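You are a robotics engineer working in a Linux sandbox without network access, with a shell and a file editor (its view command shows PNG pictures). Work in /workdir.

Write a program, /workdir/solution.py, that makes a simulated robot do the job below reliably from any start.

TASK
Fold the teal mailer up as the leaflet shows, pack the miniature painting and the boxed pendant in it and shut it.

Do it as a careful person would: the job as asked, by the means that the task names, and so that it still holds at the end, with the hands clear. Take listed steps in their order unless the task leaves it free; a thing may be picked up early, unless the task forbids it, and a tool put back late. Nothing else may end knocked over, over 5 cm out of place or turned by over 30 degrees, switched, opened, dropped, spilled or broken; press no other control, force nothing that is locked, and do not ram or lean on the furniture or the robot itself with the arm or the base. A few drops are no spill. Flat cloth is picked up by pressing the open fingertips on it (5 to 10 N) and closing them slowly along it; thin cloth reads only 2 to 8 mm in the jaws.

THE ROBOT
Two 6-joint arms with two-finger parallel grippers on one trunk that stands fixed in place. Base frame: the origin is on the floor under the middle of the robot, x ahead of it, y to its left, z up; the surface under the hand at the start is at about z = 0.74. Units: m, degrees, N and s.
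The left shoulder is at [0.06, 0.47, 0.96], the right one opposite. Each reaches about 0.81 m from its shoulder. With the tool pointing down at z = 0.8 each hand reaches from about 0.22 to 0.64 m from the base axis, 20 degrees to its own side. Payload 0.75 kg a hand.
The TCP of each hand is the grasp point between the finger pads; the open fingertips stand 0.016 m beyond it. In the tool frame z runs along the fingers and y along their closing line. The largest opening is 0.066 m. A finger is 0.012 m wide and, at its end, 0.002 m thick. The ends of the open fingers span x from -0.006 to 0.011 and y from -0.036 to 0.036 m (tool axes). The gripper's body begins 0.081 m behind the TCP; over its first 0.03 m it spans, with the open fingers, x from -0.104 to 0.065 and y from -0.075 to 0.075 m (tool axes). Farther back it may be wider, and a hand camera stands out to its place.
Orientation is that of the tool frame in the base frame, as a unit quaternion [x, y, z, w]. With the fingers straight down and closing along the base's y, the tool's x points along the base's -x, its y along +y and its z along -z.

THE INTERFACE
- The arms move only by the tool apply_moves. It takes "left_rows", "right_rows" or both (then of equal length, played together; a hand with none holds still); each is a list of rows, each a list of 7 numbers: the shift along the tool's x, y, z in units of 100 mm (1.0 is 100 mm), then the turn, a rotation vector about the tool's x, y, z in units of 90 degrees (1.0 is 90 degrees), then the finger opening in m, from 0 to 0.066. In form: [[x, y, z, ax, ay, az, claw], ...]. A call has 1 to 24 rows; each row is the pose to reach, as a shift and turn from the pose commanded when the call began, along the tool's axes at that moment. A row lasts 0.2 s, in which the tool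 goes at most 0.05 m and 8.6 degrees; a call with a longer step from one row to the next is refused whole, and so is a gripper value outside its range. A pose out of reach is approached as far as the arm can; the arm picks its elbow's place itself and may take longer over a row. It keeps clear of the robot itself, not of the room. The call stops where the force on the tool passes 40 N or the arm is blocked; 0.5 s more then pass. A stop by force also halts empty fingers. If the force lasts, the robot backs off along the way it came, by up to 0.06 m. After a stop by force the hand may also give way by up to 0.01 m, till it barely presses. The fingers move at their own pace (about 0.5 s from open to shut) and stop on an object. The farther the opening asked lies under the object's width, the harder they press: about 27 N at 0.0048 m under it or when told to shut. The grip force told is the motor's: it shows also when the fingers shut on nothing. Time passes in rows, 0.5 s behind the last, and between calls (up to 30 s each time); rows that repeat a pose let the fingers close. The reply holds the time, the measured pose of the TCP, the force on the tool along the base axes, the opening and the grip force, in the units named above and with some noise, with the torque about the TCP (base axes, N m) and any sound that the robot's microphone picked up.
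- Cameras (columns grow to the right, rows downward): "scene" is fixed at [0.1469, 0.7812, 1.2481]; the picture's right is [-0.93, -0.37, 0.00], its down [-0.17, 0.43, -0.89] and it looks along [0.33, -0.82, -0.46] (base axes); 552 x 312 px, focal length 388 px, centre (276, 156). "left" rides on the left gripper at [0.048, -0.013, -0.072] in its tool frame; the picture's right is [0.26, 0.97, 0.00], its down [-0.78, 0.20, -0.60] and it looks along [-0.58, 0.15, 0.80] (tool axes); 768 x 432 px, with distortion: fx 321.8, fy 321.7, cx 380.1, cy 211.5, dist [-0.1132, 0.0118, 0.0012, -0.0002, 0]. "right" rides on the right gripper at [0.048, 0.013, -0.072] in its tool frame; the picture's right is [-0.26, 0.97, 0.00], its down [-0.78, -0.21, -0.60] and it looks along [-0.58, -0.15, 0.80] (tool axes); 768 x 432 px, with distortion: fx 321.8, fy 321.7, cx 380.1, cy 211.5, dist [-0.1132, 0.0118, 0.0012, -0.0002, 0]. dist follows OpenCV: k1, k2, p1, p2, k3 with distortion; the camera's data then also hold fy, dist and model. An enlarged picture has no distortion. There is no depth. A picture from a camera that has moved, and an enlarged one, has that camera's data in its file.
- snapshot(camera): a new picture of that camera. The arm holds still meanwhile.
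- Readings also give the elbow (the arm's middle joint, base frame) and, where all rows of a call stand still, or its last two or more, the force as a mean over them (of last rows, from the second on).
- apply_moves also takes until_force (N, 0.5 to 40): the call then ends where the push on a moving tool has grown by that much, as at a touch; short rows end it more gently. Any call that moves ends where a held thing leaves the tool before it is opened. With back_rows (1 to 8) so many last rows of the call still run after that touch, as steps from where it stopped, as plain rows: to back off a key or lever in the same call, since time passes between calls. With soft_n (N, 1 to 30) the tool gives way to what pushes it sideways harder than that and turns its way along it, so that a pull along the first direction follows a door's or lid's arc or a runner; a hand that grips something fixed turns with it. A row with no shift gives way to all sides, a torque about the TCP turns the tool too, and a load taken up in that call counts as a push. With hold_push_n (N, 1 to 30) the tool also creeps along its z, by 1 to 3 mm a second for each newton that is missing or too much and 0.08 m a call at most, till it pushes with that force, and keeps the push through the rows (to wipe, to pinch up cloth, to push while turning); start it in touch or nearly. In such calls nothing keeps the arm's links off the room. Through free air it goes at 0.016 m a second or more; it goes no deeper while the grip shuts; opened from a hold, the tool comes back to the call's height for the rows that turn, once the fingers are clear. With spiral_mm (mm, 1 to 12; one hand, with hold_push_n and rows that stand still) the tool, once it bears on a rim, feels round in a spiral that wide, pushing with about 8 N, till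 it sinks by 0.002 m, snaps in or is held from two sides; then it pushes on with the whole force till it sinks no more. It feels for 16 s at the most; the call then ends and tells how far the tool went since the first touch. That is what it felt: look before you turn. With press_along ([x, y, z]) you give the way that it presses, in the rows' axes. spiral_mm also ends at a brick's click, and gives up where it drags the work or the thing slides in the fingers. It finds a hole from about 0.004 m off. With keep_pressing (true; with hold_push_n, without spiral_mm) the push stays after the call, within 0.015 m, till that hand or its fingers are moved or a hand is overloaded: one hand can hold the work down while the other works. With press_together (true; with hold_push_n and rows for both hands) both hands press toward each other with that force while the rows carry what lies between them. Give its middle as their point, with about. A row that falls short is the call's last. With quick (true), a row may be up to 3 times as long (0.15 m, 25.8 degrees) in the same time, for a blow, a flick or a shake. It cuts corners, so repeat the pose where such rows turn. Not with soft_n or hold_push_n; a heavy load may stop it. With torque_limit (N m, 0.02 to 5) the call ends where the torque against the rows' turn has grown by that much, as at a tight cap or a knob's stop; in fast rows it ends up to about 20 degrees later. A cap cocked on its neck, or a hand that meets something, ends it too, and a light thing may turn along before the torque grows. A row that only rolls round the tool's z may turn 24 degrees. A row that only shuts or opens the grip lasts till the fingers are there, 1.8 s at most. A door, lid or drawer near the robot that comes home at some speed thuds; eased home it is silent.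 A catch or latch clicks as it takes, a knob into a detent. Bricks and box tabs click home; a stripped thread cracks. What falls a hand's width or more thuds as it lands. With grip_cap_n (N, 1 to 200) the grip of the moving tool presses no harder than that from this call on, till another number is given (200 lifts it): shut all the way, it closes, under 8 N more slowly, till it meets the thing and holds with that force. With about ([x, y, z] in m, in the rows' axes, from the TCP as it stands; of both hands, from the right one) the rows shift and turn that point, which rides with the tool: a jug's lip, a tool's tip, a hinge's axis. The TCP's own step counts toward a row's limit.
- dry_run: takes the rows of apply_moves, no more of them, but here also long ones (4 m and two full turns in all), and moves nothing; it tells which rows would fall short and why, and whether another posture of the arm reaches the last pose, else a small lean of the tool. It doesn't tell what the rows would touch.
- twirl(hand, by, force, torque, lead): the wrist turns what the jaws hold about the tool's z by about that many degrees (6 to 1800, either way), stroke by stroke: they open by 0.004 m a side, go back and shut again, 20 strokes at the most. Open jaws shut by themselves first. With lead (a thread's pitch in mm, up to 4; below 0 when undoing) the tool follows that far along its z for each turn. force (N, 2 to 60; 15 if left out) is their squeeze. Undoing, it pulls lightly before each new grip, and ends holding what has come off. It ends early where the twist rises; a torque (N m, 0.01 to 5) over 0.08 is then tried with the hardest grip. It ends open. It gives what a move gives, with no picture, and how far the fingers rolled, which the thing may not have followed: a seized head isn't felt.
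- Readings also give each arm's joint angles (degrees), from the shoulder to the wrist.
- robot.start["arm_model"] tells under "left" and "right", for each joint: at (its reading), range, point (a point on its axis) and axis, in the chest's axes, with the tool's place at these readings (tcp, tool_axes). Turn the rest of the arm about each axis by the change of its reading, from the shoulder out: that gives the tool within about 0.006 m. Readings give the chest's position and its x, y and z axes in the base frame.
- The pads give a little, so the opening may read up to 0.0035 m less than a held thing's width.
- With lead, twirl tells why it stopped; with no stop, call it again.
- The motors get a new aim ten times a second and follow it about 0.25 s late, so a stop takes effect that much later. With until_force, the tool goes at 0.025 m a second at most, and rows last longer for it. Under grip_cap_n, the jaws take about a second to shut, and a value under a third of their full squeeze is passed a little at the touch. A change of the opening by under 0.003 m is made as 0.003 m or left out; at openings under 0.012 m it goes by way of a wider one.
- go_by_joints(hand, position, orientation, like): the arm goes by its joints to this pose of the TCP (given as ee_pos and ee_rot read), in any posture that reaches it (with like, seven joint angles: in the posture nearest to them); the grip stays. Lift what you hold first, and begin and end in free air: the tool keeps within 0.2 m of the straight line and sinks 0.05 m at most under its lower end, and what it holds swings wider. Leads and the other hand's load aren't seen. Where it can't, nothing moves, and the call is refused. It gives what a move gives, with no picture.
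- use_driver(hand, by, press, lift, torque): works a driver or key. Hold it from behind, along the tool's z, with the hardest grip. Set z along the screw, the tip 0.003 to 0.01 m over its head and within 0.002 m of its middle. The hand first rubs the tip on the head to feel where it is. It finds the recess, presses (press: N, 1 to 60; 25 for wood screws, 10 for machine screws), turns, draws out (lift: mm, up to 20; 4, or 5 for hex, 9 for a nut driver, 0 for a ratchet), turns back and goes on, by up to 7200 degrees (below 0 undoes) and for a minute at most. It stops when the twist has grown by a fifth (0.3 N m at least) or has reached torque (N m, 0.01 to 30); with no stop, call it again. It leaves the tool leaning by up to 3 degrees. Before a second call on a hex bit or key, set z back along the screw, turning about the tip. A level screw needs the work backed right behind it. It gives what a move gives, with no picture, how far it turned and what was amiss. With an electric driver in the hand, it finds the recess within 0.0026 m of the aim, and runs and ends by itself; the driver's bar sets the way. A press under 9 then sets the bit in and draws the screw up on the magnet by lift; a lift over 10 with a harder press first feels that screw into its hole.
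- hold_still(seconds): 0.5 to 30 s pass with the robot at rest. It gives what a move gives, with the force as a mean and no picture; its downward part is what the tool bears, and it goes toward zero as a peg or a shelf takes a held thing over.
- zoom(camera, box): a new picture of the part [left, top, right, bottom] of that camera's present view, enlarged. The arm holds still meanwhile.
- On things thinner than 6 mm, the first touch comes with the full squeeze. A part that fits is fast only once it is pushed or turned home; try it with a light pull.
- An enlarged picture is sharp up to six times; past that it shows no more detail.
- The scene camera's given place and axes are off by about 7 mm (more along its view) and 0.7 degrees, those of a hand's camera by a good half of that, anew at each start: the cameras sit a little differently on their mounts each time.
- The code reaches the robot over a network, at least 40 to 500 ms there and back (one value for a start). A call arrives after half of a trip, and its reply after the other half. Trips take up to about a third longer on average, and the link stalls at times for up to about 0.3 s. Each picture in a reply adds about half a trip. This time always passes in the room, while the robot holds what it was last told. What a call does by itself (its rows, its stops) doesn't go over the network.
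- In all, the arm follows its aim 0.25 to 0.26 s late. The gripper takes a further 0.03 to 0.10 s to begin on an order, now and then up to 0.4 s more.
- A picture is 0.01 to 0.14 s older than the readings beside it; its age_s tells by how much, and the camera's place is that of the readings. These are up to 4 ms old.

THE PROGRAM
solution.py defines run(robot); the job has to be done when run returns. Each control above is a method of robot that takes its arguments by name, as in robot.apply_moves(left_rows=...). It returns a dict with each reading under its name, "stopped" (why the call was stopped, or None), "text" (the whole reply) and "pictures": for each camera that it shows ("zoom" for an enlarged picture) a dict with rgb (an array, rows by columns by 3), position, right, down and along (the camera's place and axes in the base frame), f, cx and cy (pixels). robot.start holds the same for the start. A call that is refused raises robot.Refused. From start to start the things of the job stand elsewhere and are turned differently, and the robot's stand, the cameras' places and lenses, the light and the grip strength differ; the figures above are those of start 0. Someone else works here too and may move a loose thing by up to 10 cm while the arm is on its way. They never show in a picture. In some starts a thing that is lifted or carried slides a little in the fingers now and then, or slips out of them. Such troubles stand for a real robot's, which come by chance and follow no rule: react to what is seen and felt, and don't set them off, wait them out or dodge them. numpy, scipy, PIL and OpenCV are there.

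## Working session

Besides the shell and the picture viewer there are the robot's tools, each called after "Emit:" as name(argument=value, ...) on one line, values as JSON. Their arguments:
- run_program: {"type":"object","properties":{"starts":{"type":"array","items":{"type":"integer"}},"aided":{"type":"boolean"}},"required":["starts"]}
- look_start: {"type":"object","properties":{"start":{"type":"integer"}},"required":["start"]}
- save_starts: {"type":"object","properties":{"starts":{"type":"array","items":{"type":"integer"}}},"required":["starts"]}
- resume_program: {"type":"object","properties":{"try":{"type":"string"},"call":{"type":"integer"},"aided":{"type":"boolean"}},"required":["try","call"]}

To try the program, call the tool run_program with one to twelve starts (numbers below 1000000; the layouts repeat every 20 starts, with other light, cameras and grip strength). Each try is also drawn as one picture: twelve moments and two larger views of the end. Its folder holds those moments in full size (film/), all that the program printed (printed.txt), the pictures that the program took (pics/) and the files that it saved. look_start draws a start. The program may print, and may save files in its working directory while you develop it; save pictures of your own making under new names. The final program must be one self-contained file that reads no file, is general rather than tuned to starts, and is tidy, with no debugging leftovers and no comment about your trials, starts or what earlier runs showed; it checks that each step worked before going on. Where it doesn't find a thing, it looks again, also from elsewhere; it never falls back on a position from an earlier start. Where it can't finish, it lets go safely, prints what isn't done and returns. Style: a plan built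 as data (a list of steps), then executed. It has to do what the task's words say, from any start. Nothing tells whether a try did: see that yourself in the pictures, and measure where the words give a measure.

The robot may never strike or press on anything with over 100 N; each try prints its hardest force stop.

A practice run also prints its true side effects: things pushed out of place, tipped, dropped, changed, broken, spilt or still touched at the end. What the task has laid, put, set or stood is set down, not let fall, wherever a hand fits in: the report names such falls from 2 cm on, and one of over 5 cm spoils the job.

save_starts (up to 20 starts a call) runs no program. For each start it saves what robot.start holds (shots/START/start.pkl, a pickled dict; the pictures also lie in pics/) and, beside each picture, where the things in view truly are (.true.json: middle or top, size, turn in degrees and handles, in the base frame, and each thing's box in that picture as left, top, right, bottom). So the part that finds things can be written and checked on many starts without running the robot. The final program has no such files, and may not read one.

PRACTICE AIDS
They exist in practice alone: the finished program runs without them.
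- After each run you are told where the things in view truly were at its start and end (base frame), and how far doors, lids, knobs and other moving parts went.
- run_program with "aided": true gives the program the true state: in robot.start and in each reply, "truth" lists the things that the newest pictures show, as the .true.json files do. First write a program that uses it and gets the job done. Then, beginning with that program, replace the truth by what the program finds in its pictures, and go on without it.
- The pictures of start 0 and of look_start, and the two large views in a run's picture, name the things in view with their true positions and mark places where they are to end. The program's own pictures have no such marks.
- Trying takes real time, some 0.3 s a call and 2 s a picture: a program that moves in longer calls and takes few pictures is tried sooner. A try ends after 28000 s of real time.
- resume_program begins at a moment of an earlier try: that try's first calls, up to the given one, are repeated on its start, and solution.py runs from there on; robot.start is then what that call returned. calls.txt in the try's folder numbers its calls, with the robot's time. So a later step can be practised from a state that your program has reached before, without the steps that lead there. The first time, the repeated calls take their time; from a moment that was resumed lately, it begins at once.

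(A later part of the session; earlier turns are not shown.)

```bash
cd /workdir; sed -n 286,490p dev/job.py
```

```text
        for angle, force in ((8, 13), (16, 13), (22, 12.7), (28, 11.8)):
            self.braced(hand, (box.at(swung(FRONT_HINGE, edge, angle)), None, None, box.along(way) * force), speed=0.004)
        self.braced(hand, (box.at(swung(FRONT_HINGE, edge, 20)),), (box.at(32, -120, 12),), speed=0.005)
        self.go(hand, (box.at(32, -120, 50),))
        self.withdraw(hand)

    def fold_front_wall(self):
        hand = self.worker(-self.lead, 'front')
        box, start = hand.box, min(self.mailer['front wall'], 55)
        overlap = min(swung(FRONT_HINGE, (32, -110.3, 0), start)[2] - 3, 7)

        def stop(angle):
            point = (swung(FRONT_HINGE, (32, -110.3, 0), angle) - overlap * Z if angle < 90 else
                     swung(FRONT_HINGE, (32, overlap - 108.4, 0), angle))
            force = 2 if angle == start else np.interp(angle, [45, 60, 90, 150], [6, 5, 4.5, 2])
            return (box.at(point), box.tool(270, np.interp(angle, [60, 90], [4, 0]), np.interp(angle, [45, 100], [0, 20]), -1),
                    np.interp(angle, [80, 110], [OPEN, 0.03]), box.along(force * Y))

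        p, R, *_ = stop(start)
        hand.lead_with(R, box.along(-Y))
        self.fly((hand, box.at(120, -80, 110), R, OPEN))
        self.fly((hand, p + box.along(0, -0.009, 0.04)))
        self.fly((hand, p + box.along(0, -0.009, 0.006)))
        self.go(hand, (p + box.along(0, -0.008, 0),), speed=0.005)
        self.doubt(['front wall'], 83, range(0, 106, 3))
        self.loose |= {'left front ear', 'right front ear'}
        for angle in np.arange(start, 58, 10):
            self.braced(hand, stop(angle), speed=0.005)
        self.track(hand, map(stop, (*range(65, 140, 10), 141, 144)), 0.006, 10)
        self.dwell(9)
        self.braced(hand, *[stop(angle)[:3] for angle in (130, 110, 90, 75)], speed=0.01)
        self.go(hand, (hand.aim() + box.along(0, -0.01, 0.05),))
        self.withdraw(hand)

    def behind_lid(self, box, angle, force=0, overlap=15):
        """The stop at which a finger behind the lid wing's edge holds back wall and lid at this angle."""
        point = (swung(BACK_HINGE, (97, 196.8, 0), angle) - overlap * Z if angle < 90 else
                 swung(BACK_HINGE, (97, 196.8 - overlap, 0), angle))
        R = box.tool(np.interp(angle, [10, 70], [70, 90]), np.interp(angle, [0, 25, 50, 90, 100, 135], [6, 10, 10, 0, 0, 12]),
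                     np.interp(angle, [20, 90], [-12, -25]), 1)
        return (box.at(point), R, np.interp(angle, [105, 130], [OPEN, 0.03]),
                box.along(heading(np.interp(angle, [20, 70], [248, 262]))) * force)

    def reach_behind_lid(self, hand, angle):
        box = hand.box
        p, R, *_ = self.behind_lid(box, angle)
        hand.lead_with(R, box.along(Y))
        self.fly((hand, box.at(200, 60, 130), R, OPEN))
        self.fly((hand, p + box.along(0.05, 0, 0.02)))
        self.fly((hand, p))

    def crease_back_wall(self):
        hand = self.worker(self.lead, 'middle')
        box, edge, way = hand.box, (95, 197.5, -1), heading(248)
        self.fly((hand, box.at(170, 120, 110), box.tool(70, 6, -12, 1), OPEN))
        self.doubt(['back wall'], 3, range(0, 25, 3))
        self.loose.add('lid')
        self.catch(hand, edge[:2], 70, box.tool(70, 6, -12, 1), 9 * way)
        for angle, force in ((8, 9), (16, 9), (22, 9), (28, 8), (33, 7)):
            self.braced(hand, (box.at(swung(BACK_HINGE, edge, angle)), None, None, box.along(way) * force), speed=0.006)
        self.dwell(2)
        self.braced(hand, (box.at(swung(BACK_HINGE, edge, 16)), None, None, box.along(way) * 4), (box.at(100, 208, 28),), speed=0.008)
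        self.go(hand, (box.at(130, 205, 70),))
        self.withdraw(hand)

    def lift_back_wall(self):
        hand = self.worker(self.lead, 'middle')
        box, overlap = hand.box, np.clip(1000 * (self.mailer.point('lid', 0, 196.8)[2] - TABLE), 2, 15)
        self.fly((hand, box.at(170, 120, 110), box.tool(70, 6, -12, 1), OPEN))
        self.doubt(['back wall'], 30, range(0, 61, 3))
        self.catch(hand, (97, 196.8), 70, box.tool(70, 6, -12, 1), 4 * heading(248))
        for angle in range(15, 80, 10):
            self.braced(hand, self.behind_lid(box, angle, np.interp(angle, [30, 45, 75], [5, 3, 1.5]),
                                              np.interp(angle, [45, 65], [overlap, 15])), speed=0.008)
        self.braced(hand, *[self.behind_lid(box, angle) for angle in (60, 45, 30)], speed=0.015)
        self.go(hand, (hand.aim() + box.along(0.06, 0, 0.03),))
        self.withdraw(hand)

    def fold_back_wall(self):
        hand = self.worker(self.lead, 'wall')
        box, start = hand.box, min(self.mailer['back wall'], 70)
        self.reach_behind_lid(hand, start - 6)
        self.doubt(['back wall'], 81, range(0, 106, 3))
        self.loose |= {'left back ear', 'right back ear'}
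        for angle in (*np.arange(start + 12, 132, 14), 138, 144, 150):
            self.braced(hand, self.behind_lid(box, angle, np.interp(angle, [45, 60, 120, 145], [1, 1.3, 1, 0.5])), speed=0.012)
        self.dwell(12)
        self.braced(hand, *[self.behind_lid(box, angle) for angle in (130, 115, 100, 88, 78)], speed=0.015)
        self.go(hand, (hand.aim() + box.along(0.06, 0, 0.03),))
        self.withdraw(hand)

    def straighten_front_wall(self, side):
        hand = self.worker(side, 'inside')
        box = hand.box
        self.fly((hand, box.at(190, -30, 90), box.lean(-20, 44, -79), 0.0))
        self.fly((hand, box.at(135, -85, 50)))
        self.fly((hand, box.at(76, -82, 28)))
        self.doubt(['front wall'], 84, range(60, 97, 3))
        self.go(hand, (box.at(76, -59, 28), None, None, box.along(2 * Y)), speed=0.006, rest=1)
        self.go(hand, (box.at(76, -80, 28),), (box.at(150, -85, 60),), speed=0.015)
        self.withdraw(hand)

    def straighten_back_wall(self, side):
        hand = self.worker(side, 'inside')
        box = hand.box
        self.reach_behind_lid(hand, 62)
        self.doubt(['back wall'], 82, range(60, 97, 3))
        self.go(hand, self.behind_lid(box, 78, 0.3), self.behind_lid(box, 92, 0.5), speed=0.012, rest=1)
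        self.go(hand, self.behind_lid(box, 75), (self.behind_lid(box, 75)[0] + box.along(0.06, 0, 0.03),), speed=0.02)
        self.withdraw(hand)

    # The ears and the sides

    def fold_ear(self, side, end):
        hand = self.worker(side, 'inside')
        box, name, wall, front = hand.box, f'{hand.name} {end} ear', f'{end} wall', end == 'front'
        sign, slope, start = -1 if front else 1, self.mailer[wall], np.clip(self.mailer[name] - 10, -10, 60)
        first, last = np.array([(-20, 44, -79), (3, 43, -160)] if front else [(25, 47, -11), (-25, 49, -117)], float)
        upward, inward = np.array([0, sign * cos(slope), sin(slope)]), np.array([0, -sign * sin(slope), cos(slope)])

        def stop(angle, off=0, force=0):
            out = sin(angle) * X - cos(angle) * inward
            off += np.interp(angle, [0, 40, 80, 152], [8, 5, 4, 6] if front else [6, 4, 4, 6])
            point = [85, 51.5 * sign, 1.5] + 15 * upward + 37 * (cos(angle) * X + sin(angle) * inward) + off * out
            return box.at(point), box.lean(*(first + (last - first) * np.clip(angle / 152, 0, 1))), 0.0, -box.along(out) * force

        p, R, *_ = stop(start, 3)
        self.fly((hand, box.at(200, 0, 110), R, 0.0))
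        self.fly((hand, p + box.along(0.045, 0.002 * sign, 0.035)))
        self.fly((hand, p))
        self.doubt([wall], slope - 8, slope + np.arange(-21, 7, 3))
        self.doubt([name], 92, range(-15, 121, 3))
        self.go(hand, stop(start + 10, 0, 1), *[stop(angle, 0, 2) for angle in np.arange(start + 25, 80, 15)], speed=0.008)
        self.go(hand, *[stop(angle, 0, 1.8) for angle in (90, 105, 120, 135, 150, 154)], speed=0.008)
        self.dwell(6)
        self.go(hand, *[stop(angle, 2) for angle in (130, 110, 90)], stop(80, 5), (box.at(150, 10 * sign, 70),), speed=0.015)
        self.withdraw(hand)

    def crease_side(self, side):
        hand = self.worker(side, 'inside')
        box, edge, way = hand.box, (211, -26, -1), heading(182)
        self.fly((hand, box.at(215, -20, 100), box.tool(0, 7, -6, -1), OPEN))
        self.doubt(side_hinges(hand)[1:], 8, np.arange(0, 25, 1.5))
        self.catch(hand, edge[:2], 0, box.tool(0, 7, -6, -1), 9 * way)
        for angle in (10, 20, 30, 40, 50):
            push = box.along(way) * np.interp(angle, [25, 50], [9, 5])
            self.braced(hand, (box.at(swung(INNER_HINGE, edge, angle)), None, None, push), speed=0.005)
        self.braced(hand, (box.at(swung(INNER_HINGE, edge, 30)), None, None, box.along(way)), (box.at(222, -26, 25),),
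                    (box.at(235, -26, 60),), speed=0.01)
        self.withdraw(hand, lookout=SIDE_LOOKOUT, target=box.at(130, 0, 0))

    def roll_side(self, side):
        """Raise the outer wall, roll the inner wall over the ears and pinch it home."""
        hand = self.hands[side]
        box, (outer, top, inner) = hand.box, side_hinges(hand)
        rolled, half_rolled = self.is_rolled(side), self.mailer[top] + self.mailer[inner] > 70
        self.clicks_before.setdefault(side, self.clicks)

        def tool(lean):
            return box.tool(0, lean, np.interp(lean, [5, 30], [-23, -3]), -1)

        def stop(angle, radius, lean, force, gap=None):
            out, over = np.array([cos(angle), 0, sin(angle)]), np.clip(angle - 30, angle / 3, 90)
            point = swung(((88.3, -4, 60.4), -Y), (88.3, -4, 67.4), over) + radius * np.cross(out, Y) + 2.5 * out
            return box.at(point), tool(lean), gap or min(OPEN, (90.5 - point[0]) / cos(lean) / 1000), -box.along(out) * force

        if not rolled:
            self.worker(side, 'inside')
        self.doubt([outer, top, inner], (90, 89, 89), SIDE_ANGLES)
        if rolled:
            self.release()
            self.fly((hand, box.at(85, -25, 90), tool(0), 0.04))
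            self.go(hand, (box.at(85, -8, 45),), (box.at(85, -4, 14),), speed=0.015)
        else:
            if not half_rolled:
                self.scoop_side(hand)
                first = [(35, 12, 36, 5, 0.012), (50, 10, 33, 8, 0.018), (70, 10, 28, 9, 0.024), (90, 11, 24, 9), (105, 13, 21, 8)]
            else:
                hand.lead_with(tool(35), box.along(X))
                self.fly((hand, box.at(190, -4, 70), tool(35), OPEN))
                self.go(hand, (box.at(150, -4, 30),), (box.at(120, -4, 34),), (box.at(91, -4, 36), None, None, box.along(-2 * X)), speed=0.008)
                hand.finger, first = -hand.finger, []
            for row in (*first, (118, 17, 18, 6), (133, 30, 12, 3.5)):
                self.braced(hand, stop(*row), speed=0.006)
            self.release()
            for row in ((145, 42, 6, 2), (152, 50, 1, 1)):
                self.go(hand, stop(*row), speed=0.006)
        self.seat_side(hand, tool(0))
        if self.is_rolled(side):
            self.press_side(hand)

    def scoop_side(self, hand):
        box = hand.box
        hand.lead_with(box.tool(0, 0, -5, -1), box.along(-X))
        self.fly((hand, box.at(240, -4, 60), box.tool(0, 36, -5, -1), 0.0))
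        self.fly((hand, box.at(230, -4, 16)))
        self.fly((hand, box.at(224, -4, 6)))
        self.braced(hand, (box.at(207, -4, 6), None, None, box.along(-X)), speed=0.005)
        for angle, radius, lean in ((10, 116, 38), (20, 113, 42), (40, 110, 45), (60, 104, 45), (75, 92, 42), (88, 80, 38)):
            self.braced(hand, (box.at(swung(SIDE_HINGE, (88.3 + radius, -4, -1), angle)), box.tool(0, lean, -5, -1), 0.0,
                               box.along(-2, 0, 0.6)), speed=0.01)

    def seat_side(self, hand, R):
        """Pinch the double wall shut and slide the grip down, which draws the tab into its slot."""
        box, clicks = hand.box, self.clicks
```

```bash
cd /workdir; cat dev/core.py
```

```text
"""Folds a roll-end mailer, packs two things in it and shuts it, with two soft arms and three cameras."""
import re
from collections import namedtuple
from contextlib import suppress
from itertools import product

import cv2
import numpy as np
from scipy.spatial.transform import Rotation as Rot

TABLE = 0.74
SIDE = {'left': -1, 'right': 1}
HAND_OF = {-1: 'left', 1: 'right'}
UPPER, FORE, WRIST, KINK = 0.30585, 0.3, 0.19973, np.radians(11.226)
TIP = np.array([0.0025, 0, 0.016])
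STIFFNESS = np.array([70, 280, 350, 50, 100, 20.0])
OPEN = 0.066


class Trouble(Exception):
    """A step cannot go on as planned."""


def turn(axis, deg):
    axis = np.array(axis, float)
    return Rot.from_rotvec(axis / np.linalg.norm(axis) * np.radians(deg)).as_matrix()


def rot_z(a):
    c, s = np.cos(a), np.sin(a)
    return np.array([[c, -s, 0], [s, c, 0], [0, 0, 1.0]])


def rot_y(a):
    c, s = np.cos(a), np.sin(a)
    return np.array([[c, 0, s], [0, 1.0, 0], [-s, 0, c]])


def yawed(deg):
    return rot_z(np.radians(deg))


def heading(deg):
    return yawed(deg)[:, 0]


def cos(deg):
    return np.cos(np.radians(deg))


def sin(deg):
    return np.sin(np.radians(deg))


def shoulder(side):
    return np.array([0.06, -0.47 * side, 0.96])


def rotation(vector):
    return cv2.Rodrigues(np.array(vector, float))[0]


def chain(side, q, trim=np.zeros(12)):
    """TCP place and axes, and a point and direction for each joint's axis.

    An arm's trim holds six joint offsets, its base's shift and turn, and its camera's shift and turn."""
    q = q + trim[:6]
    s, A = shoulder(side) + trim[6:9], rotation(trim[9:12]) @ rot_z(q[0])
    elbow = s + A @ rot_y(q[1] + KINK)[:, 2] * UPPER
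    B = A @ rot_y(q[1] + q[2])
    wrist = elbow + B[:, 2] * FORE
    C = B @ rot_z(q[3])
    R = C @ rot_y(q[4]) @ rot_z(q[5])
    return (wrist + R[:, 2] * WRIST, R, np.array([s, s, elbow, wrist, wrist, wrist]),
            np.array([A[:, 2], A[:, 1], A[:, 1], B[:, 2], C[:, 1], R[:, 2]]))


def forward(side, q, trim=np.zeros(12)):
    return chain(side, q, trim)[:2]


def inverse(side, p, R, trim=np.zeros(12)):
    base = rotation(trim[9:12])
    w, R = base.T @ (p - R[:, 2] * WRIST - shoulder(side) - trim[6:9]), base.T @ R
    c = (w @ w - UPPER ** 2 - FORE ** 2) / (2 * UPPER * FORE)
    if c > 0.995:
        raise Trouble(f'the {HAND_OF[side]} hand cannot reach {p.round(3)}')
    bend = np.arccos(c)
    q0 = np.arctan2(w[1], w[0])
    q1 = np.arctan2(np.hypot(w[0], w[1]), w[2]) - np.arctan2(FORE * np.sin(bend), UPPER + FORE * c) - KINK
    M = (rot_z(q0) @ rot_y(q1 + bend + KINK)).T @ R
    return np.array([q0, q1, bend + KINK, np.arctan2(M[1, 2], M[0, 2]),
                     np.arccos(np.clip(M[2, 2], -1, 1)), np.arctan2(M[2, 1], -M[2, 0])]) - trim[:6]


def friction_lag(q, way):
    """How far each joint trails its command, by the way (-1 to 1) it last moved."""
    load = 0.7 * np.sin(q[1] + KINK) + 0.3 * np.sin(q[1] + q[2])
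    rising = np.array([.2, np.interp(load, [.4, .65, .8, .9], [.45, .3, .12, -.25]),
                       np.interp(load, [.4, .65, .85], [.4, .5, 1]), .25, .25, .3])
    falling = np.array([-.2, np.interp(load, [.37, .62, .71, .85], [-.52, -1.05, -1.4, -2]),
                        np.interp(load, [.4, .65, .8, .9], [-.5, -.35, -.15, .15]), -.25, -.3, -.3])
    return np.radians((rising + falling) / 2 + (rising - falling) / 2 * way)


class Hand:
    """One soft arm. Goals are true fingertip poses; commands allow for joint offsets, friction and load."""

    def __init__(self, side):
        self.side, self.name = side, HAND_OF[side]
        self.trim = np.zeros(18)
        self.way = np.zeros(6)
        self.finger = 0         # the fingertip that goals refer to: -1 or 1 along tool y, 0 for their middle
        self.squeeze = 0.0      # how far the asked opening lies under the expected one
        self.gap = OPEN
        self.load = None        # the thing that it carries

    def read(self, reply):
        R = Rot.from_quat(reply[self.name + '_ee_rot']).as_matrix()
        self.q = inverse(self.side, np.array(reply[self.name + '_ee_pos']), R)
        self.opening = reply[self.name + '_finger_gap']

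    def restart(self, command):
        """Take the measured pose as the goal."""
        self.goal, self.push, self.command = self.pose(), np.zeros(3), command

    def pose(self):
        return forward(self.side, self.q, self.trim)

    def joints(self, p, R):
        return inverse(self.side, p, R, self.trim)

    def lead_with(self, R, way):
        """Refer goals to the fingertip that lies this way at these axes."""
        self.finger = int(np.sign(R[:, 1] @ way))

    def lever(self, gap=None):
        return TIP + [0, self.finger * (self.gap if gap is None else gap) / 2, 0]

    def tip(self):
        p, R = self.pose()
        return p + R @ self.lever()

    def aim(self):
        p, R = self.goal
        return p + R @ self.lever()

    def jacobian(self, q):
        p, R, points, axes = chain(self.side, q)
        return np.cross(axes, p + R @ self.lever() - points)

    def missing_push(self):
        """The further force that would bring the fingertip to its goal."""
        J = self.jacobian(self.q)
        return np.linalg.solve(J.T @ (J / STIFFNESS[:, None]), self.aim() - self.tip())

    def path(self, stops, speed=0.03, spin=6, rest=0):
        """Rows (tip, axes, gap, push) through stops given alike; None keeps a value, but drops a push."""
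        last, rows = (self.aim(), self.goal[1], self.gap, self.push), []
        for stop in stops:
            p0, R0, gap0, push0 = last
            p, R, gap, push = (list(stop) + [None] * 3)[:4]
            last = p, R, gap, push = (p0 if p is None else np.array(p, float), R0 if R is None else R,
                                      gap0 if gap is None else gap, np.zeros(3) if push is None else np.array(push, float))
            twist = Rot.from_matrix(R0.T @ R).as_rotvec()
            n = max(1, int(np.ceil(max(np.linalg.norm(p - p0) / speed, np.degrees(np.linalg.norm(twist)) / spin,
                                       np.linalg.norm((push - push0) * [1, 1, .25]) / 1.3))))
            rows += [(p0 + (p - p0) * t, R0 @ rotation(twist * t), gap0 + (gap - gap0) * t,
                      push0 + (push - push0) * t) for t in np.arange(1, n + 1) / n]
        return rows + rows[-1:] * rest

    def swing(self, p=None, R=None, gap=None):
        """Like path, through free air, turning the way that the joints allow."""
        p0 = self.aim()
        p, R, gap = p0 if p is None else p, self.goal[1] if R is None else R, self.gap if gap is None else gap
        qa, qb = self.joints(*self.goal), self.joints(p - R @ self.lever(gap), R)
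        n = 1 + int(max(np.degrees(np.abs(qb - qa)[[0, 3, 4, 5]]).max() / 6, np.linalg.norm(p - p0) / 0.03))
        return self.path([(p0 + (p - p0) * t, forward(self.side, qa + (qb - qa) * t, self.trim)[1],
                           self.gap + (gap - self.gap) * t) for t in np.arange(1, n + 1) / n], 0.035, 7)

    def states(self, rows):
        out, way = [], self.way
        before = self.joints(*self.goal)
        for p, R, gap, push in rows:
            goal = (p - R @ self.lever(gap), R)
            q = self.joints(*goal)
            way, before = np.clip(way + np.degrees(q - before) / 0.15, -1, 1), q
            out.append((q + friction_lag(q, way) + self.jacobian(q) @ push / STIFFNESS, gap, way, goal, push))
        return out

    def rows(self, states):
        origin, axes = forward(self.side, self.command)
        out = []
        for command, gap, *_ in states:
            p, R = forward(self.side, command)
            out.append([*map(float, axes.T @ (p - origin) * 10),
                        *map(float, Rot.from_matrix(axes.T @ R).as_rotvec() / (np.pi / 2)),
                        float(np.clip(gap - self.squeeze, 0, OPEN))])
        return out


class Arms:
    """Plays fingertip paths on one hand or both."""

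    def __init__(self, robot):
        self.robot = robot
        self.hands = {side: Hand(side) for side in HAND_OF}
        self.clicks = 0
        self.take(robot.start)
        for hand in self.hands.values():
            hand.restart(hand.q)

    def take(self, reply):
        self.clicks += len(re.findall(r'^heard:.*click', reply.get('text', ''), re.M))
        for hand in self.hands.values():
            if hand.name + '_ee_pos' in reply:
                hand.read(reply)
        return reply

    def dwell(self, seconds):
        self.take(self.robot.hold_still(seconds=seconds))

    def play(self, paths, **options):
        n = max(map(len, paths.values()))
        states = {hand: hand.states(rows + rows[-1:] * (n - len(rows))) for hand, rows in paths.items()}
        i = stops = 0
        while i < n:
            rows = {hand.name + '_rows': hand.rows(s[i:i + 24]) for hand, s in states.items()}
            reply = self.take(self.robot.apply_moves(**rows, **options))
            why = str(reply['stopped'] or '')
            i = min(n, i + (int(re.search(r'row (\d+)', why)[1]) if 'left the tool' in why else 24))
            for hand, s in states.items():
                hand.command, hand.gap, hand.way, hand.goal, hand.push = s[i - 1]
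                if why:
                    hand.command = hand.q
                if hand.load and hand.opening < hand.load.width - 0.01:
                    hand.load.state[:2] = hand.tip()[:2]
                    why, hand.load = f'the {hand.load.name} slipped out of the fingers', None
            if why and 'left the tool' not in why or 'out of reach' in reply['text']:
                for hand in self.hands.values():
                    if why and hand in states or re.search(rf'{hand.name} hand(\)| out of reach)', reply['text']):
                        hand.restart(hand.q)
                raise Trouble(why or 'a pose was out of reach')
            i -= bool(why) and i == n and stops < 3
            stops += bool(why)

    def go(self, hand, *stops, speed=0.03, spin=6, rest=0, **options):
        self.play({hand: hand.path(stops, speed, spin, rest)}, **options)

    def fly(self, *moves):
        """Each move is (hand, tip, axes, gap), through free air; what the hand trails by is then allowed for."""
        self.play({hand: hand.swing(*target) for hand, *target in moves})
        for hand, *_ in moves:
            hand.command = hand.command + 0.7 * (hand.q + friction_lag(hand.q, hand.way) - hand.command)
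```

```bash
cd /workdir; cat dev/bench.py; cat dev/dbg.py
```

```text
ARM_SPREAD = np.r_[np.radians([2, 1, 1, 3.5, 2, 2]), np.repeat([0.004, 0.005, 0.004, 0.007], 3)]
SCENE_SPREAD = np.r_[np.full(12, 1e-4), np.repeat([0.008, 0.012], 3)]
# For the right hand: fingertip (x, distance to its side, height), the camera's heading, where to and how far it leans.
SURVEY_POSES = [((0.32, 0.14, 0.17), 15, 270, 0), ((0.32, 0.15, 0.10), 0, 270, 45), ((0.35, 0.19, 0.10), 75, 345, 45),
                ((0.42, 0.19, 0.14), 165, 180, 45), ((0.46, 0.23, 0.17), 195, 255, 45)]
LOOKOUTS = [(0.32, 0.20, 0.17), (0.28, 0.21, 0.12), (0.38, 0.24, 0.20)]
SIDE_LOOKOUT = (0.32, 0.26, 0.17)
ITEM_LOOKOUTS = [(0.30, 0.28, 0.20), (0.30, 0.42, 0.20), (0.42, 0.34, 0.20)]
REACHING_IN = (270, 19, 90)
# Ways to keep the mailer in place with one hand: its lean, its opening, how hard it presses down, and its way to the
# spot, which is the last point.
HOLDS = {'front': ((49, 36, 175), 0.0, 22, [(100, 0, 110), (6, 22, 60), (6, 22, 12), (6, 22, 3)]),
         'middle': ((-40, 4, 56), 0.0, 22, [(120, -10, 120), (2, -4, 80), (2, -4, 12), (2, -4, 3)]),
         'wall': ((12, 39, 137), 0.0, 22, [(160, -15, 120), (122, -12, 50), (122, -12, 12), (122, -12, 3)]),
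         'inside': ((-35, 10, 89), 0.0, 22, [(190, -15, 130), (56, -14, 90), (46, -10, 12), (46, -10, 3)]),
         'box': ((270, 17, 90), 0.05, 22, [(130, -40, 150), (9, -24, 90), (9, -3, 12), (9, 0, 3)]),
         'behind': ((30, 55, 120), 0.0, 0, [(170, 70, 100), (100, 85, 55), (8, 70, 45), (8, 56, 45)])}
CELL, CORNER = 0.004, np.array([0.1, -0.62])


def beside(hand, x, y, z):
    return np.array([x, -hand.side * y, TABLE + z])


def leaning(camera, toward, by):
    """Tool axes: fingers down, the camera at this heading, then the whole leant over."""
    return turn(heading(toward + 90), by) @ yawed(camera) @ np.diag([1, -1, -1.0])


def facing(tip, target):
    """Tool axes at which the camera sees the target clear of the fingers."""
    back = tip - target
    toward = np.degrees(np.arctan2(back[1], back[0]))
    return leaning(toward, toward, np.degrees(np.arccos(unit(back)[2])) - 6)


class Frame:
    """The mailer's axes for one hand, in mm and degrees: x toward that hand's side, y toward the lid."""

    def __init__(self, mailer, side):
        self.mailer, self.side = mailer, side

    @property
    def axes(self):
        return yawed(self.mailer.yaw) * [self.side, 1, 1]

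    def along(self, *vector):
        return self.axes @ np.ravel(vector)

    def at(self, *point):
        return self.mailer.centre + self.along(*point) / 1000

    def local(self, point):
        return self.axes.T @ (point - self.mailer.centre) * 1000

    def lean(self, toward, by, camera):
        return self.axes @ leaning(camera, toward, by) * [1, self.side, 1]

    def tool(self, line, back, aside, camera):
        """Closing along this heading, leant back toward it and aside (+90), the camera on that side (1) or not (-1)."""
        return (self.axes @ yawed(line) @ turn([0, 1, 0], back) @ turn([1, 0, 0], -aside) @ leaning(90 * camera, 0, 0)
                * [1, self.side, 1])


class Bench(Arms):
    """The arms, and what the cameras tell of the things before them."""

    def __init__(self, robot):
        super().__init__(robot)
        self.mailer = Thing('mailer', teal, 3, mailer_parts(), cut=True)
        self.items = {item.name: item for item in (Item('miniature painting', purple, 51, 76, 17),
                                                   Item('boxed pendant', pink, 52, 52, 18))}
        for hand in self.hands.values():
            hand.box = Frame(self.mailer, hand.side)
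        self.scene_trim = np.zeros(18)
        self.overview = View(robot.start['pictures']['scene'], self.scene_trim)
        self.holder = self.holding = None   # the hand that pins the mailer, and how
        self.watching = set()   # hands that wait at a lookout
        self.loose = set()      # hinges that may drift
        self.doubts = {}        # hinges that have been worked: the angles that they may now have
        self.fresh = False      # whether nothing has moved since the last look

    def play(self, paths, **options):
        self.watching -= set(paths)
        self.fresh = False
        super().play(paths, **options)

    def withdraw(self, *hands, lookout=LOOKOUTS[0], target=None):
        target = self.mailer.centre * [1, 0.5, 1] + [0.02, 0, 0.03] if target is None else target
        moves = []
        for hand in hands:
            hand.finger, hand.squeeze = 0, 0.0
            tip = beside(hand, *lookout)
            moves.append((hand, tip, facing(tip, target), OPEN))
        if moves:
            self.fly(*moves)
        self.watching |= set(hands)

    def release(self):
        hand, self.holder = self.holder, None
        if hand:
            self.go(hand, (None,), *[(hand.box.at(point),) for point in HOLDS[self.holding][3][2::-1]])
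            self.withdraw(hand)

    def hand_view(self, hand):
        return View(self.take(self.robot.snapshot(camera=hand.name))['pictures'][hand.name], hand.trim, hand)

    def scene_view(self, thing, margin):
        """The scene camera's picture, enlarged round this thing."""
        uv = self.overview.pixels(thing.placed(thing.rims))
        pad = margin * self.overview.f / np.linalg.norm(thing.centre - self.overview.place)
        size = np.array(self.overview.rgb.shape[:0:-1])
        low = np.clip(uv.min(0) - pad, 0, size - 50)
        box = [int(v) for v in (*low, *np.clip(uv.max(0) + pad, low + 50, size))]
        return View(self.take(self.robot.zoom(camera='scene', box=box))['pictures']['zoom'], self.scene_trim)

    def find_blank(self, views):
        blank = self.mailer
        blank.state[:3] = 0.4, 0, -np.pi / 2
        blank.search(views, 0.24, 0.03, 180, 12)
        blank.search(views[:1], 0.04, 0.008, 12, 3)
        blank.fit(views[:1], self.spread(), (10, 5, 3))
        good, tried = blank.evidence(views[:1])
        return good > 0.5 * tried > 30

    def calibrate(self, views):
        """Learn the arms' and cameras' errors from pictures of the flat blank; tell whether they all agree."""
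        blank, known = self.mailer, self.mailer.state.copy()
        trims = [(hand.trim, ARM_SPREAD) for hand in self.hands.values()] + [(self.scene_trim, SCENE_SPREAD)]

        def agrees(view):
            good, tried = blank.evidence([view])
            return good > 0.7 * tried > 30

        for view in views:
            blank.search([view], 0.056, 0.008, 12, 3)
            angle, seen_at = known[2] - blank.state[2], blank.centre
            blank.state[:] = known
            view.slip[:] = *(blank.centre + rot_z(angle) @ (view.place - seen_at) - view.place), 0, 0, angle
            view.settle()
            blank.fit([view], np.full(len(known), 1e-4), (30, 20, 12, 6, 3), (0.03, 4))
        clear = [view for view in views if agrees(view)]
        if len(clear) < 7:
            return False
        blank.fit(clear, self.spread(), (4, 4), (0.005, 1), trims)
        blank.fit(clear, self.spread(), (4, 3), (0.0005, 0.15), trims)
        for view in views:
            view.settle(None if view in clear else 0)
        blank.fit(views, self.spread(), (8, 4, 3), (0.0005, 0.15), trims)
        self.overview.settle(0)
        sound = [view.side for view in views if agrees(view) and np.linalg.norm(view.slip[:3]) < 0.003]
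        return 0 in sound and min(sound.count(side) for side in HAND_OF) >= 4

    def map_table(self, views):
        """Find the table's near edge, and for each place on it how far the bare top goes on."""
        grid = np.dstack([*(np.mgrid[:175, :310] * CELL + CORNER[:, None, None]), np.full((175, 310), TABLE)])
        covered = np.zeros(grid.shape[:2], np.uint8)
        for thing in (self.mailer, *self.items.values()):
            for part in range(len(thing.names)):
                cells = (thing.placed(thing.rims[thing.rims[:, 0] == part])[:, 1::-1] - CORNER[::-1]) / CELL
                cv2.fillConvexPoly(covered, cv2.convexHull(np.int32(cells.round())), 1)
        covered = covered > 0
        near = ~covered & (np.linalg.norm(grid - self.mailer.centre - [0.05, 0, 0], axis=2) < 0.25)
        bare, seen = 0, 1e-6
        for view in views:
            uv = view.pixels(grid)
            r, g, b = (sample(channel, uv) for channel in view.rgb)
            shown = sample(1 - np.float32(view.machine), uv) > 0.99
            if (shown & near).sum() > 300:
                warmth = (r - b) / (r + g + b + 1)
                weight = shown / ((grid - view.place) ** 2).sum(2)
                bare, seen = bare + weight * (warmth > 0.55 * np.median(warmth[shown & near])), seen + weight
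        blocked = cv2.morphologyEx(np.uint8((bare < 0.45 * seen) & ~covered), cv2.MORPH_OPEN, disc(15))
        _, labels, stats, _ = cv2.connectedComponentsWithStats(blocked)
        blocked = (labels > 0) & (stats[labels, cv2.CC_STAT_AREA] > 300)
        self.edge = CORNER[0] + CELL * np.median(blocked[:, 80:230].argmin(0))
        blocked[grid[..., 0] < self.edge + 0.05] = False
        self.room = cv2.distanceTransform(np.uint8(~blocked), cv2.DIST_L2, 5) * CELL

    def room_at(self, points):
        return sample(self.room, ((points[..., :2] - CORNER) / CELL)[..., ::-1])

    def spread(self):
        return np.r_[0.02, 0.02, 0.1, [0.07 if name in self.loose else 0.003 for name in self.mailer.names[1:]]]

    def doubt(self, hinges, expected, options):
        """Note that these hinges are about to be worked, and at which angles they may end."""
        self.mailer.bend(hinges, expected)
        self.doubts[tuple(hinges)] = options
        self.loose |= set(hinges)

    def read_mailer(self, views):
        """Bring the mailer's state into line with these pictures, if they show it."""
        mailer, before, slip = self.mailer, self.mailer.state.copy(), (0.001, 0.2)
        open_hinges = [name for hinges in self.doubts for name in hinges]
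        sure = ~mailer.carried(open_hinges)
        tipped = [mailer.names.index('back wall')] * bool(5 < mailer['back wall'] < 60)    # the lid outweighs the base
        for search, mailer.lying in product((None, (0.024, 0.004, 8, 2), (0.13, 0.01, 40, 5)), (0, *tipped)):
            if search:
                mailer.search(views, *search)
            mailer.fit(views, self.spread(), (12, 6, 3), slip, only=sure)
            good, tried = mailer.evidence(views, sure)
            if good > 0.6 * tried > 25:
                break
            mailer.state[:], mailer.lying = before, 0
            for view in views:
                view.settle(0)
        else:
            return False
        for hinges in sorted(self.doubts, key=lambda names: mailer.names.index(names[0])):
            open_hinges = [name for name in open_hinges if name not in hinges]
            mailer.scan(views, hinges, self.doubts[hinges], mailer.carried(hinges) & ~mailer.carried(open_hinges))
        mailer.fit(views, self.spread(), (6, 3), slip)
        self.doubts, mailer.lying = {}, 0
        return True

    def look(self):
        """Find the mailer and its angles anew, from other lookouts too if need be."""
        for again, lookout in enumerate(LOOKOUTS):
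            if self.fresh:
                return
            watchers = [hand for hand in self.hands.values() if hand in self.watching]
            if again:
                self.withdraw(*watchers, lookout=lookout)
            views = [self.scene_view(self.mailer, 0.12 if again else 0.04), *map(self.hand_view, watchers)]
            self.fresh = self.read_mailer(views)
        if not self.fresh:
            raise Trouble('the mailer cannot be made out')

    def read_item(self, item, views, reach):
        """Find the item where it was or within this reach of there, on the table or in the mailer."""
        best = before = 0.45, item.state.copy(), item.floor
        for moved in (False, True):
            if moved:
                item.search(views, reach, 0.012, item.symmetry / 2, 30)
                item.search(views, 0.012, 0.003, 24, 6)
            inside = (abs(self.hands[1].box.local(item.centre)[:2]) < [85, 52]).all()
            item.floor = TABLE + self.mailer.thickness * inside
            item.fit(views, [0.01, 0.01, 0.2], (32, 16, 8, 4), (0.001, 0.2))
            good, tried = item.evidence(views, radius=4)
            if tried > 33 and good / tried > best[0] + 0.15 * (not moved):
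                best = good / tried, item.state.copy(), item.floor
            item.state[:] = before[1]
            for view in views:
                view.settle(0)
        _, item.state[:], item.floor = best
        return best is not before

    def find(self, item):
        """Look for the item where it was, then all over the table from several places, then in the mailer."""
        before = item.state.copy()
        if self.read_item(item, [self.scene_view(item, 0.12)], 0.12):
            if np.linalg.norm(item.state[:2] - before[:2]) < 0.02:
                item.state[:] = before
            return
        self.release()
        views, free = [], list(self.hands.values())
        for place in ITEM_LOOKOUTS:
            self.fly(*[(hand, beside(hand, *place), leaning(180, 0, 0), OPEN) for hand in free])
            views += map(self.hand_view, free)
            found = self.find_anywhere(item, views)
            if found:
                break
        self.withdraw(*free)
        if not found and self.mailer['back wall'] > 45:
            self.fly((free[0], free[0].box.at(125, -60, 120), free[0].box.lean(*REACHING_IN)))
            found = self.peek(free[0], item)
        if not found:
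            raise Trouble(f'the {item.name} cannot be found')

    def peek(self, hand, item):
        """Look into the mailer from above; tell whether the item is there."""
        self.fly((hand, hand.box.at(20, -35, 110), hand.box.lean(*REACHING_IN), OPEN))
        item.state[:2] = self.mailer.state[:2]
        found = self.read_item(item, [self.hand_view(hand)], 0.06)
        self.fly((hand, hand.box.at(100, -50, 140)))
        self.withdraw(hand)
        return found

    def find_anywhere(self, item, views):
        for y in sorted((0.36, 0, -0.36), key=lambda y: abs(y - item.state[1])):
            item.state[:2] = 0.39, y
            if self.read_item(item, views, 0.204):
                return True
        return False


# ---------------- development only ----------------
import pickle, os, time
np.set_printoptions(suppress=True, precision=1, linewidth=200)
LOCAL = __name__ == 'sol'
DQ6 = None
def short(n): return ''.join(w[0] for w in n.split())
class Spy:
    def __init__(s, robot): s.r, s.start, s.Refused, s.n, s.job = robot, robot.start, robot.Refused, 0, None
    def __getattr__(s, name):
        def call(**kw):
            r = getattr(s.r, name)(**kw); s.n += 1; s.job.after(name, r); return r
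        return call
class Dev(Job):
    def __init__(s, robot):
        s.f = open('log.txt', 'w'); s.truth = {}; s.stamp = {}; s.t = robot.start['clock']; s.vlog = []; s.last = {}
        spy = Spy(robot); spy.job = s; super().__init__(spy); s.after('start', robot.start)
    def log(s, *a): print(f'{s.robot.n:4d} {s.t:5.0f}', *a, file=s.f, flush=True)
    def after(s, name, r):
        s.t = r.get('clock', s.t)
        for t in r.get('truth', []):
            n = t['name'].replace('teal mailer ', ''); s.truth[n] = t; s.stamp[n] = s.robot.n
        extra = [x for x in r.get('text', '').split('\n') if x and not x.startswith(('left_', 'right_', 'chest', 'clock', 'stops so far', 'taken')) and 'joints allow' not in x and 'times; it has' not in x]
        if extra and name != 'start': s.log('NOTE', extra)
    def true(s, only=None):
        T = s.truth
        if 'teal mailer' not in T: return ''
        m = T['teal mailer']
        return f"[{m['centre'][0]*1000:.0f} {m['centre'][1]*1000:.0f} {m['yaw']:.0f}{' TILT %s' % m['tilt'] if m.get('tilt') else ''}] " + ' '.join(f"{short(n)}={t['now']:.0f}" for n, t in sorted(T.items()) if 'now' in t and abs(t['now']) > 1.5 and (only is None or abs(t['now'] - only.get(n, 0)) > 1.5))
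    def play(s, paths, **k):
        try: super().play(paths, **k)
        finally:
            o = ''
            for h in paths:
                if h is not s.holder: B = h.box; o += f" {h.name[0]} {B.local(h.aim()).round()} e{(B.local(h.tip()) - B.local(h.aim())).round(1)} g{h.opening*1000:.0f}" + (f" f{(B.axes.T @ h.push).round()}" if h.push.any() else '')
            s.log('  mv', o.replace('.', '', 0), s.true(s.last)); s.last = {n: t['now'] for n, t in s.truth.items() if 'now' in t}
    def keep(s, kind, thing, views, before, extra):
        s.vlog.append(dict(kind=kind, n=s.robot.n, thing=thing.name, before=before, after=thing.state.copy(), truth=dict(s.truth), views=[dict(n=v.n, side=v.side, q=v.q) for v in views if hasattr(v, 'n')], **extra))
    def hand_view(s, hand):
        v = super().hand_view(hand); v.n = s.robot.n; return v
    def scene_view(s, thing, margin):
        v = super().scene_view(thing, margin); v.n = s.robot.n; return v
    def calibrate(s, views):
        ok = super().calibrate(views); s.log('CAL', ok, [f'{a}/{b}' for a, b in (s.mailer.evidence([v]) for v in views)], [np.degrees(h.trim[:6]) for h in s.hands.values()]); return ok
    def choose_places(s):
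        super().choose_places(); s.log('PLACES', s.lead, s.edge, {k: v * [1000, 1000, 57.3] for k, v in s.places.items()})
        cv2.imwrite('room.png', np.uint8(np.clip(s.room * 2500, 0, 255))[::-1, ::-1])
    def read_mailer(s, views):
        M = s.mailer; before, doubts, loose = M.state.copy(), dict(s.doubts), set(s.loose); ok = super().read_mailer(views)
        s.keep('mailer', M, views, before, dict(doubts=doubts, loose=loose, ok=ok)); o = ''
        if 'teal mailer' in s.truth:
            m = s.truth['teal mailer']; o = f"off {(M.state[:3] - [*m['centre'][:2], np.radians(m['yaw'])]) * [1000, 1000, 57.3]}"
            for n in M.names[1:]:
                if n in s.truth and s.stamp[n] > s.robot.n - len(views) and abs(M[n] - s.truth[n]['now']) > 2.5:
                    o += f" {short(n)} {M[n]:.0f}/{s.truth[n]['now']:.0f}"
                    if abs(M[n] - s.truth[n]['now']) > 9 and 'wall top' not in n and 'inner' not in n: o += '!!'; FIX and M.bend([n], s.truth[n]['now'])
        s.log('LOOK', ok, [f'{a}/{b}' for a, b in (M.evidence([v]) for v in views)], M.state[:3] * [1000, 1000, 57.3], ' '.join(f'{short(n)}={M[n]:.0f}' for h in doubts for n in h), o); return ok
    def read_item(s, item, views, reach):
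        before = item.state.copy(); ok = super().read_item(item, views, reach); t = s.truth.get(item.name)
        s.keep('item', item, views, before, dict(reach=reach, ok=ok))
        s.log('ITEM', item.name, ok, [f'{a}/{b}' for a, b in (item.evidence([v], radius=4) for v in views)], item.state * [1000, 1000, 57.3], t and (np.array(t['centre']) * 1000, t['yaw'], t.get('tilt'))); return ok
    def save(s, k):
        name = lambda h: h and h.side
        S = dict(k=k, n=s.robot.n, hands={a: {x: y for x, y in h.__dict__.items() if x not in ('box', 'load')} for a, h in s.hands.items()}, holder=name(s.holder), watching=[h.side for h in s.watching],
                 state={t.name: (t.state, t.floor) for t in (s.mailer, *s.items.values())}, slots={i.name: v for i, v in s.slots.items()}, picture=s.overview.picture,
                 plain={x: getattr(s, x) for x in ('scene_trim', 'loose', 'doubts', 'edge', 'room', 'surveyed', 'lead', 'holding', 'places', 'clicks_before', 'clicks', 'truth', 'stamp') if hasattr(s, x)})
        pickle.dump(S, open(f'state{k}.pkl', 'wb')); pickle.dump(s.vlog, open('views.pkl', 'wb'))
    def load(s, f):
        S = pickle.load(open(f, 'rb')); s.__dict__.update(S['plain']); s.robot.n = S['n']
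        for a, h in s.hands.items(): h.__dict__.update(S['hands'][a])
        s.holder, s.watching = s.hands.get(S['holder']), {s.hands[a] for a in S['watching']}; s.slots = {s.items[n]: v for n, v in S['slots'].items()}
        for t in (s.mailer, *s.items.values()): t.state[:], t.floor = S['state'][t.name]
        s.overview = View(S['picture'], s.scene_trim); return S['k']
class Mock(Dev):
    def hand_view(s, hand): return None
    def scene_view(s, thing, margin): return None
    def read_mailer(s, views):
        m = s.truth['teal mailer']; s.mailer.state[:3] = *m['centre'][:2], np.radians(m['yaw']); s.doubts = {}
        for n in s.mailer.names[1:]: s.mailer.bend([n], s.truth[n]['now'])
        return True
    def read_item(s, item, views, reach):
        t = s.truth[item.name]; item.state[:] = *t['centre'][:2], np.radians(t['yaw']); item.floor = TABLE + .003 * (abs(s.hands[1].box.local(item.centre)[:2]) < [85, 52]).all(); return True
    def survey(s):
        s.read_mailer(0); [s.read_item(i, 0, 0) for i in s.items.values()]; s.edge = .2; x, y = np.mgrid[:175, :310] * CELL + CORNER[:, None, None]
        s.room = np.float32(np.maximum(0, eval(os.environ.get('ROOM', '.68-x')))); s.withdraw(*s.hands.values()); s.choose_places(); s.surveyed = True
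        print(s.lead, {k: v * [1000, 1000, 57.3] for k, v in s.places.items()})
    def seat_side(s, hand, R):
        super().seat_side(hand, R); s.clicks += 1
    def save(s, k): pass
def run(robot):
    global FIX
    FIX = False
    if LOCAL: robot.start['pictures'] = {'scene': dict(rgb=np.zeros((312, 552, 3)), f=388, position=[0, 0, 1], right=X, down=Y, along=Z, cx=0, cy=0)}
    elif robot.start['clock'] > 1: robot.start.setdefault('pictures', {})['scene'] = pickle.load(open('/workdir/state.pkl', 'rb'))['picture']
    job, plan, first = (Mock if LOCAL else Dev)(robot), make_plan(), 0; t0 = time.time(); notes = []
    if robot.start['clock'] > 1 and not LOCAL: first = job.load('/workdir/state.pkl')
    def note(*a): job.log('TROUBLE', *a); notes.append(' '.join(map(str, a))[:110])
    globals()['print'], out = (lambda *a, **k: __builtins_print(*a, **k) if k or LOCAL and a[0] in (1, -1) else note(*a)), __builtins_print
    try:
        for k, step in enumerate(plan[:int(os.environ.get('TO', UPTO))]):
            if k < first or 0 < k < int(os.environ.get('FROM', 0)): continue
            count = [0]
            def act(job, *a, step=step): count[0] += 1; job.log('ACT', step.text); getattr(job, step.action[0].__name__)(*a)
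            ok = job.carry_out(step._replace(action=(act, *step.action[1:])))
            job.log('STEP', k + 1, step.text, ok, f'x{count[0]}', job.true()); job.save(k + 1)
            if count[0] > 1 + (k == 3) or not ok: notes.append(f'{step.text} x{count[0]} {ok}')
            if LOCAL: out(k + 1, step.text, ok, f'x{count[0]}', job.true()[:150]); robot.report(''); os.environ.get('DRAW') and robot.draw(k + 1)
            if not ok and step.needed: job.recover(); break
    except Exception:
        import traceback; notes.append(traceback.format_exc()[-500:]); job.save(99)
    out(f'step {k + 1}, {job.t:.0f} s, real {time.time() - t0:.0f} s;', ' | '.join(notes[:8]))
import builtins
__builtins_print = builtins.print
```

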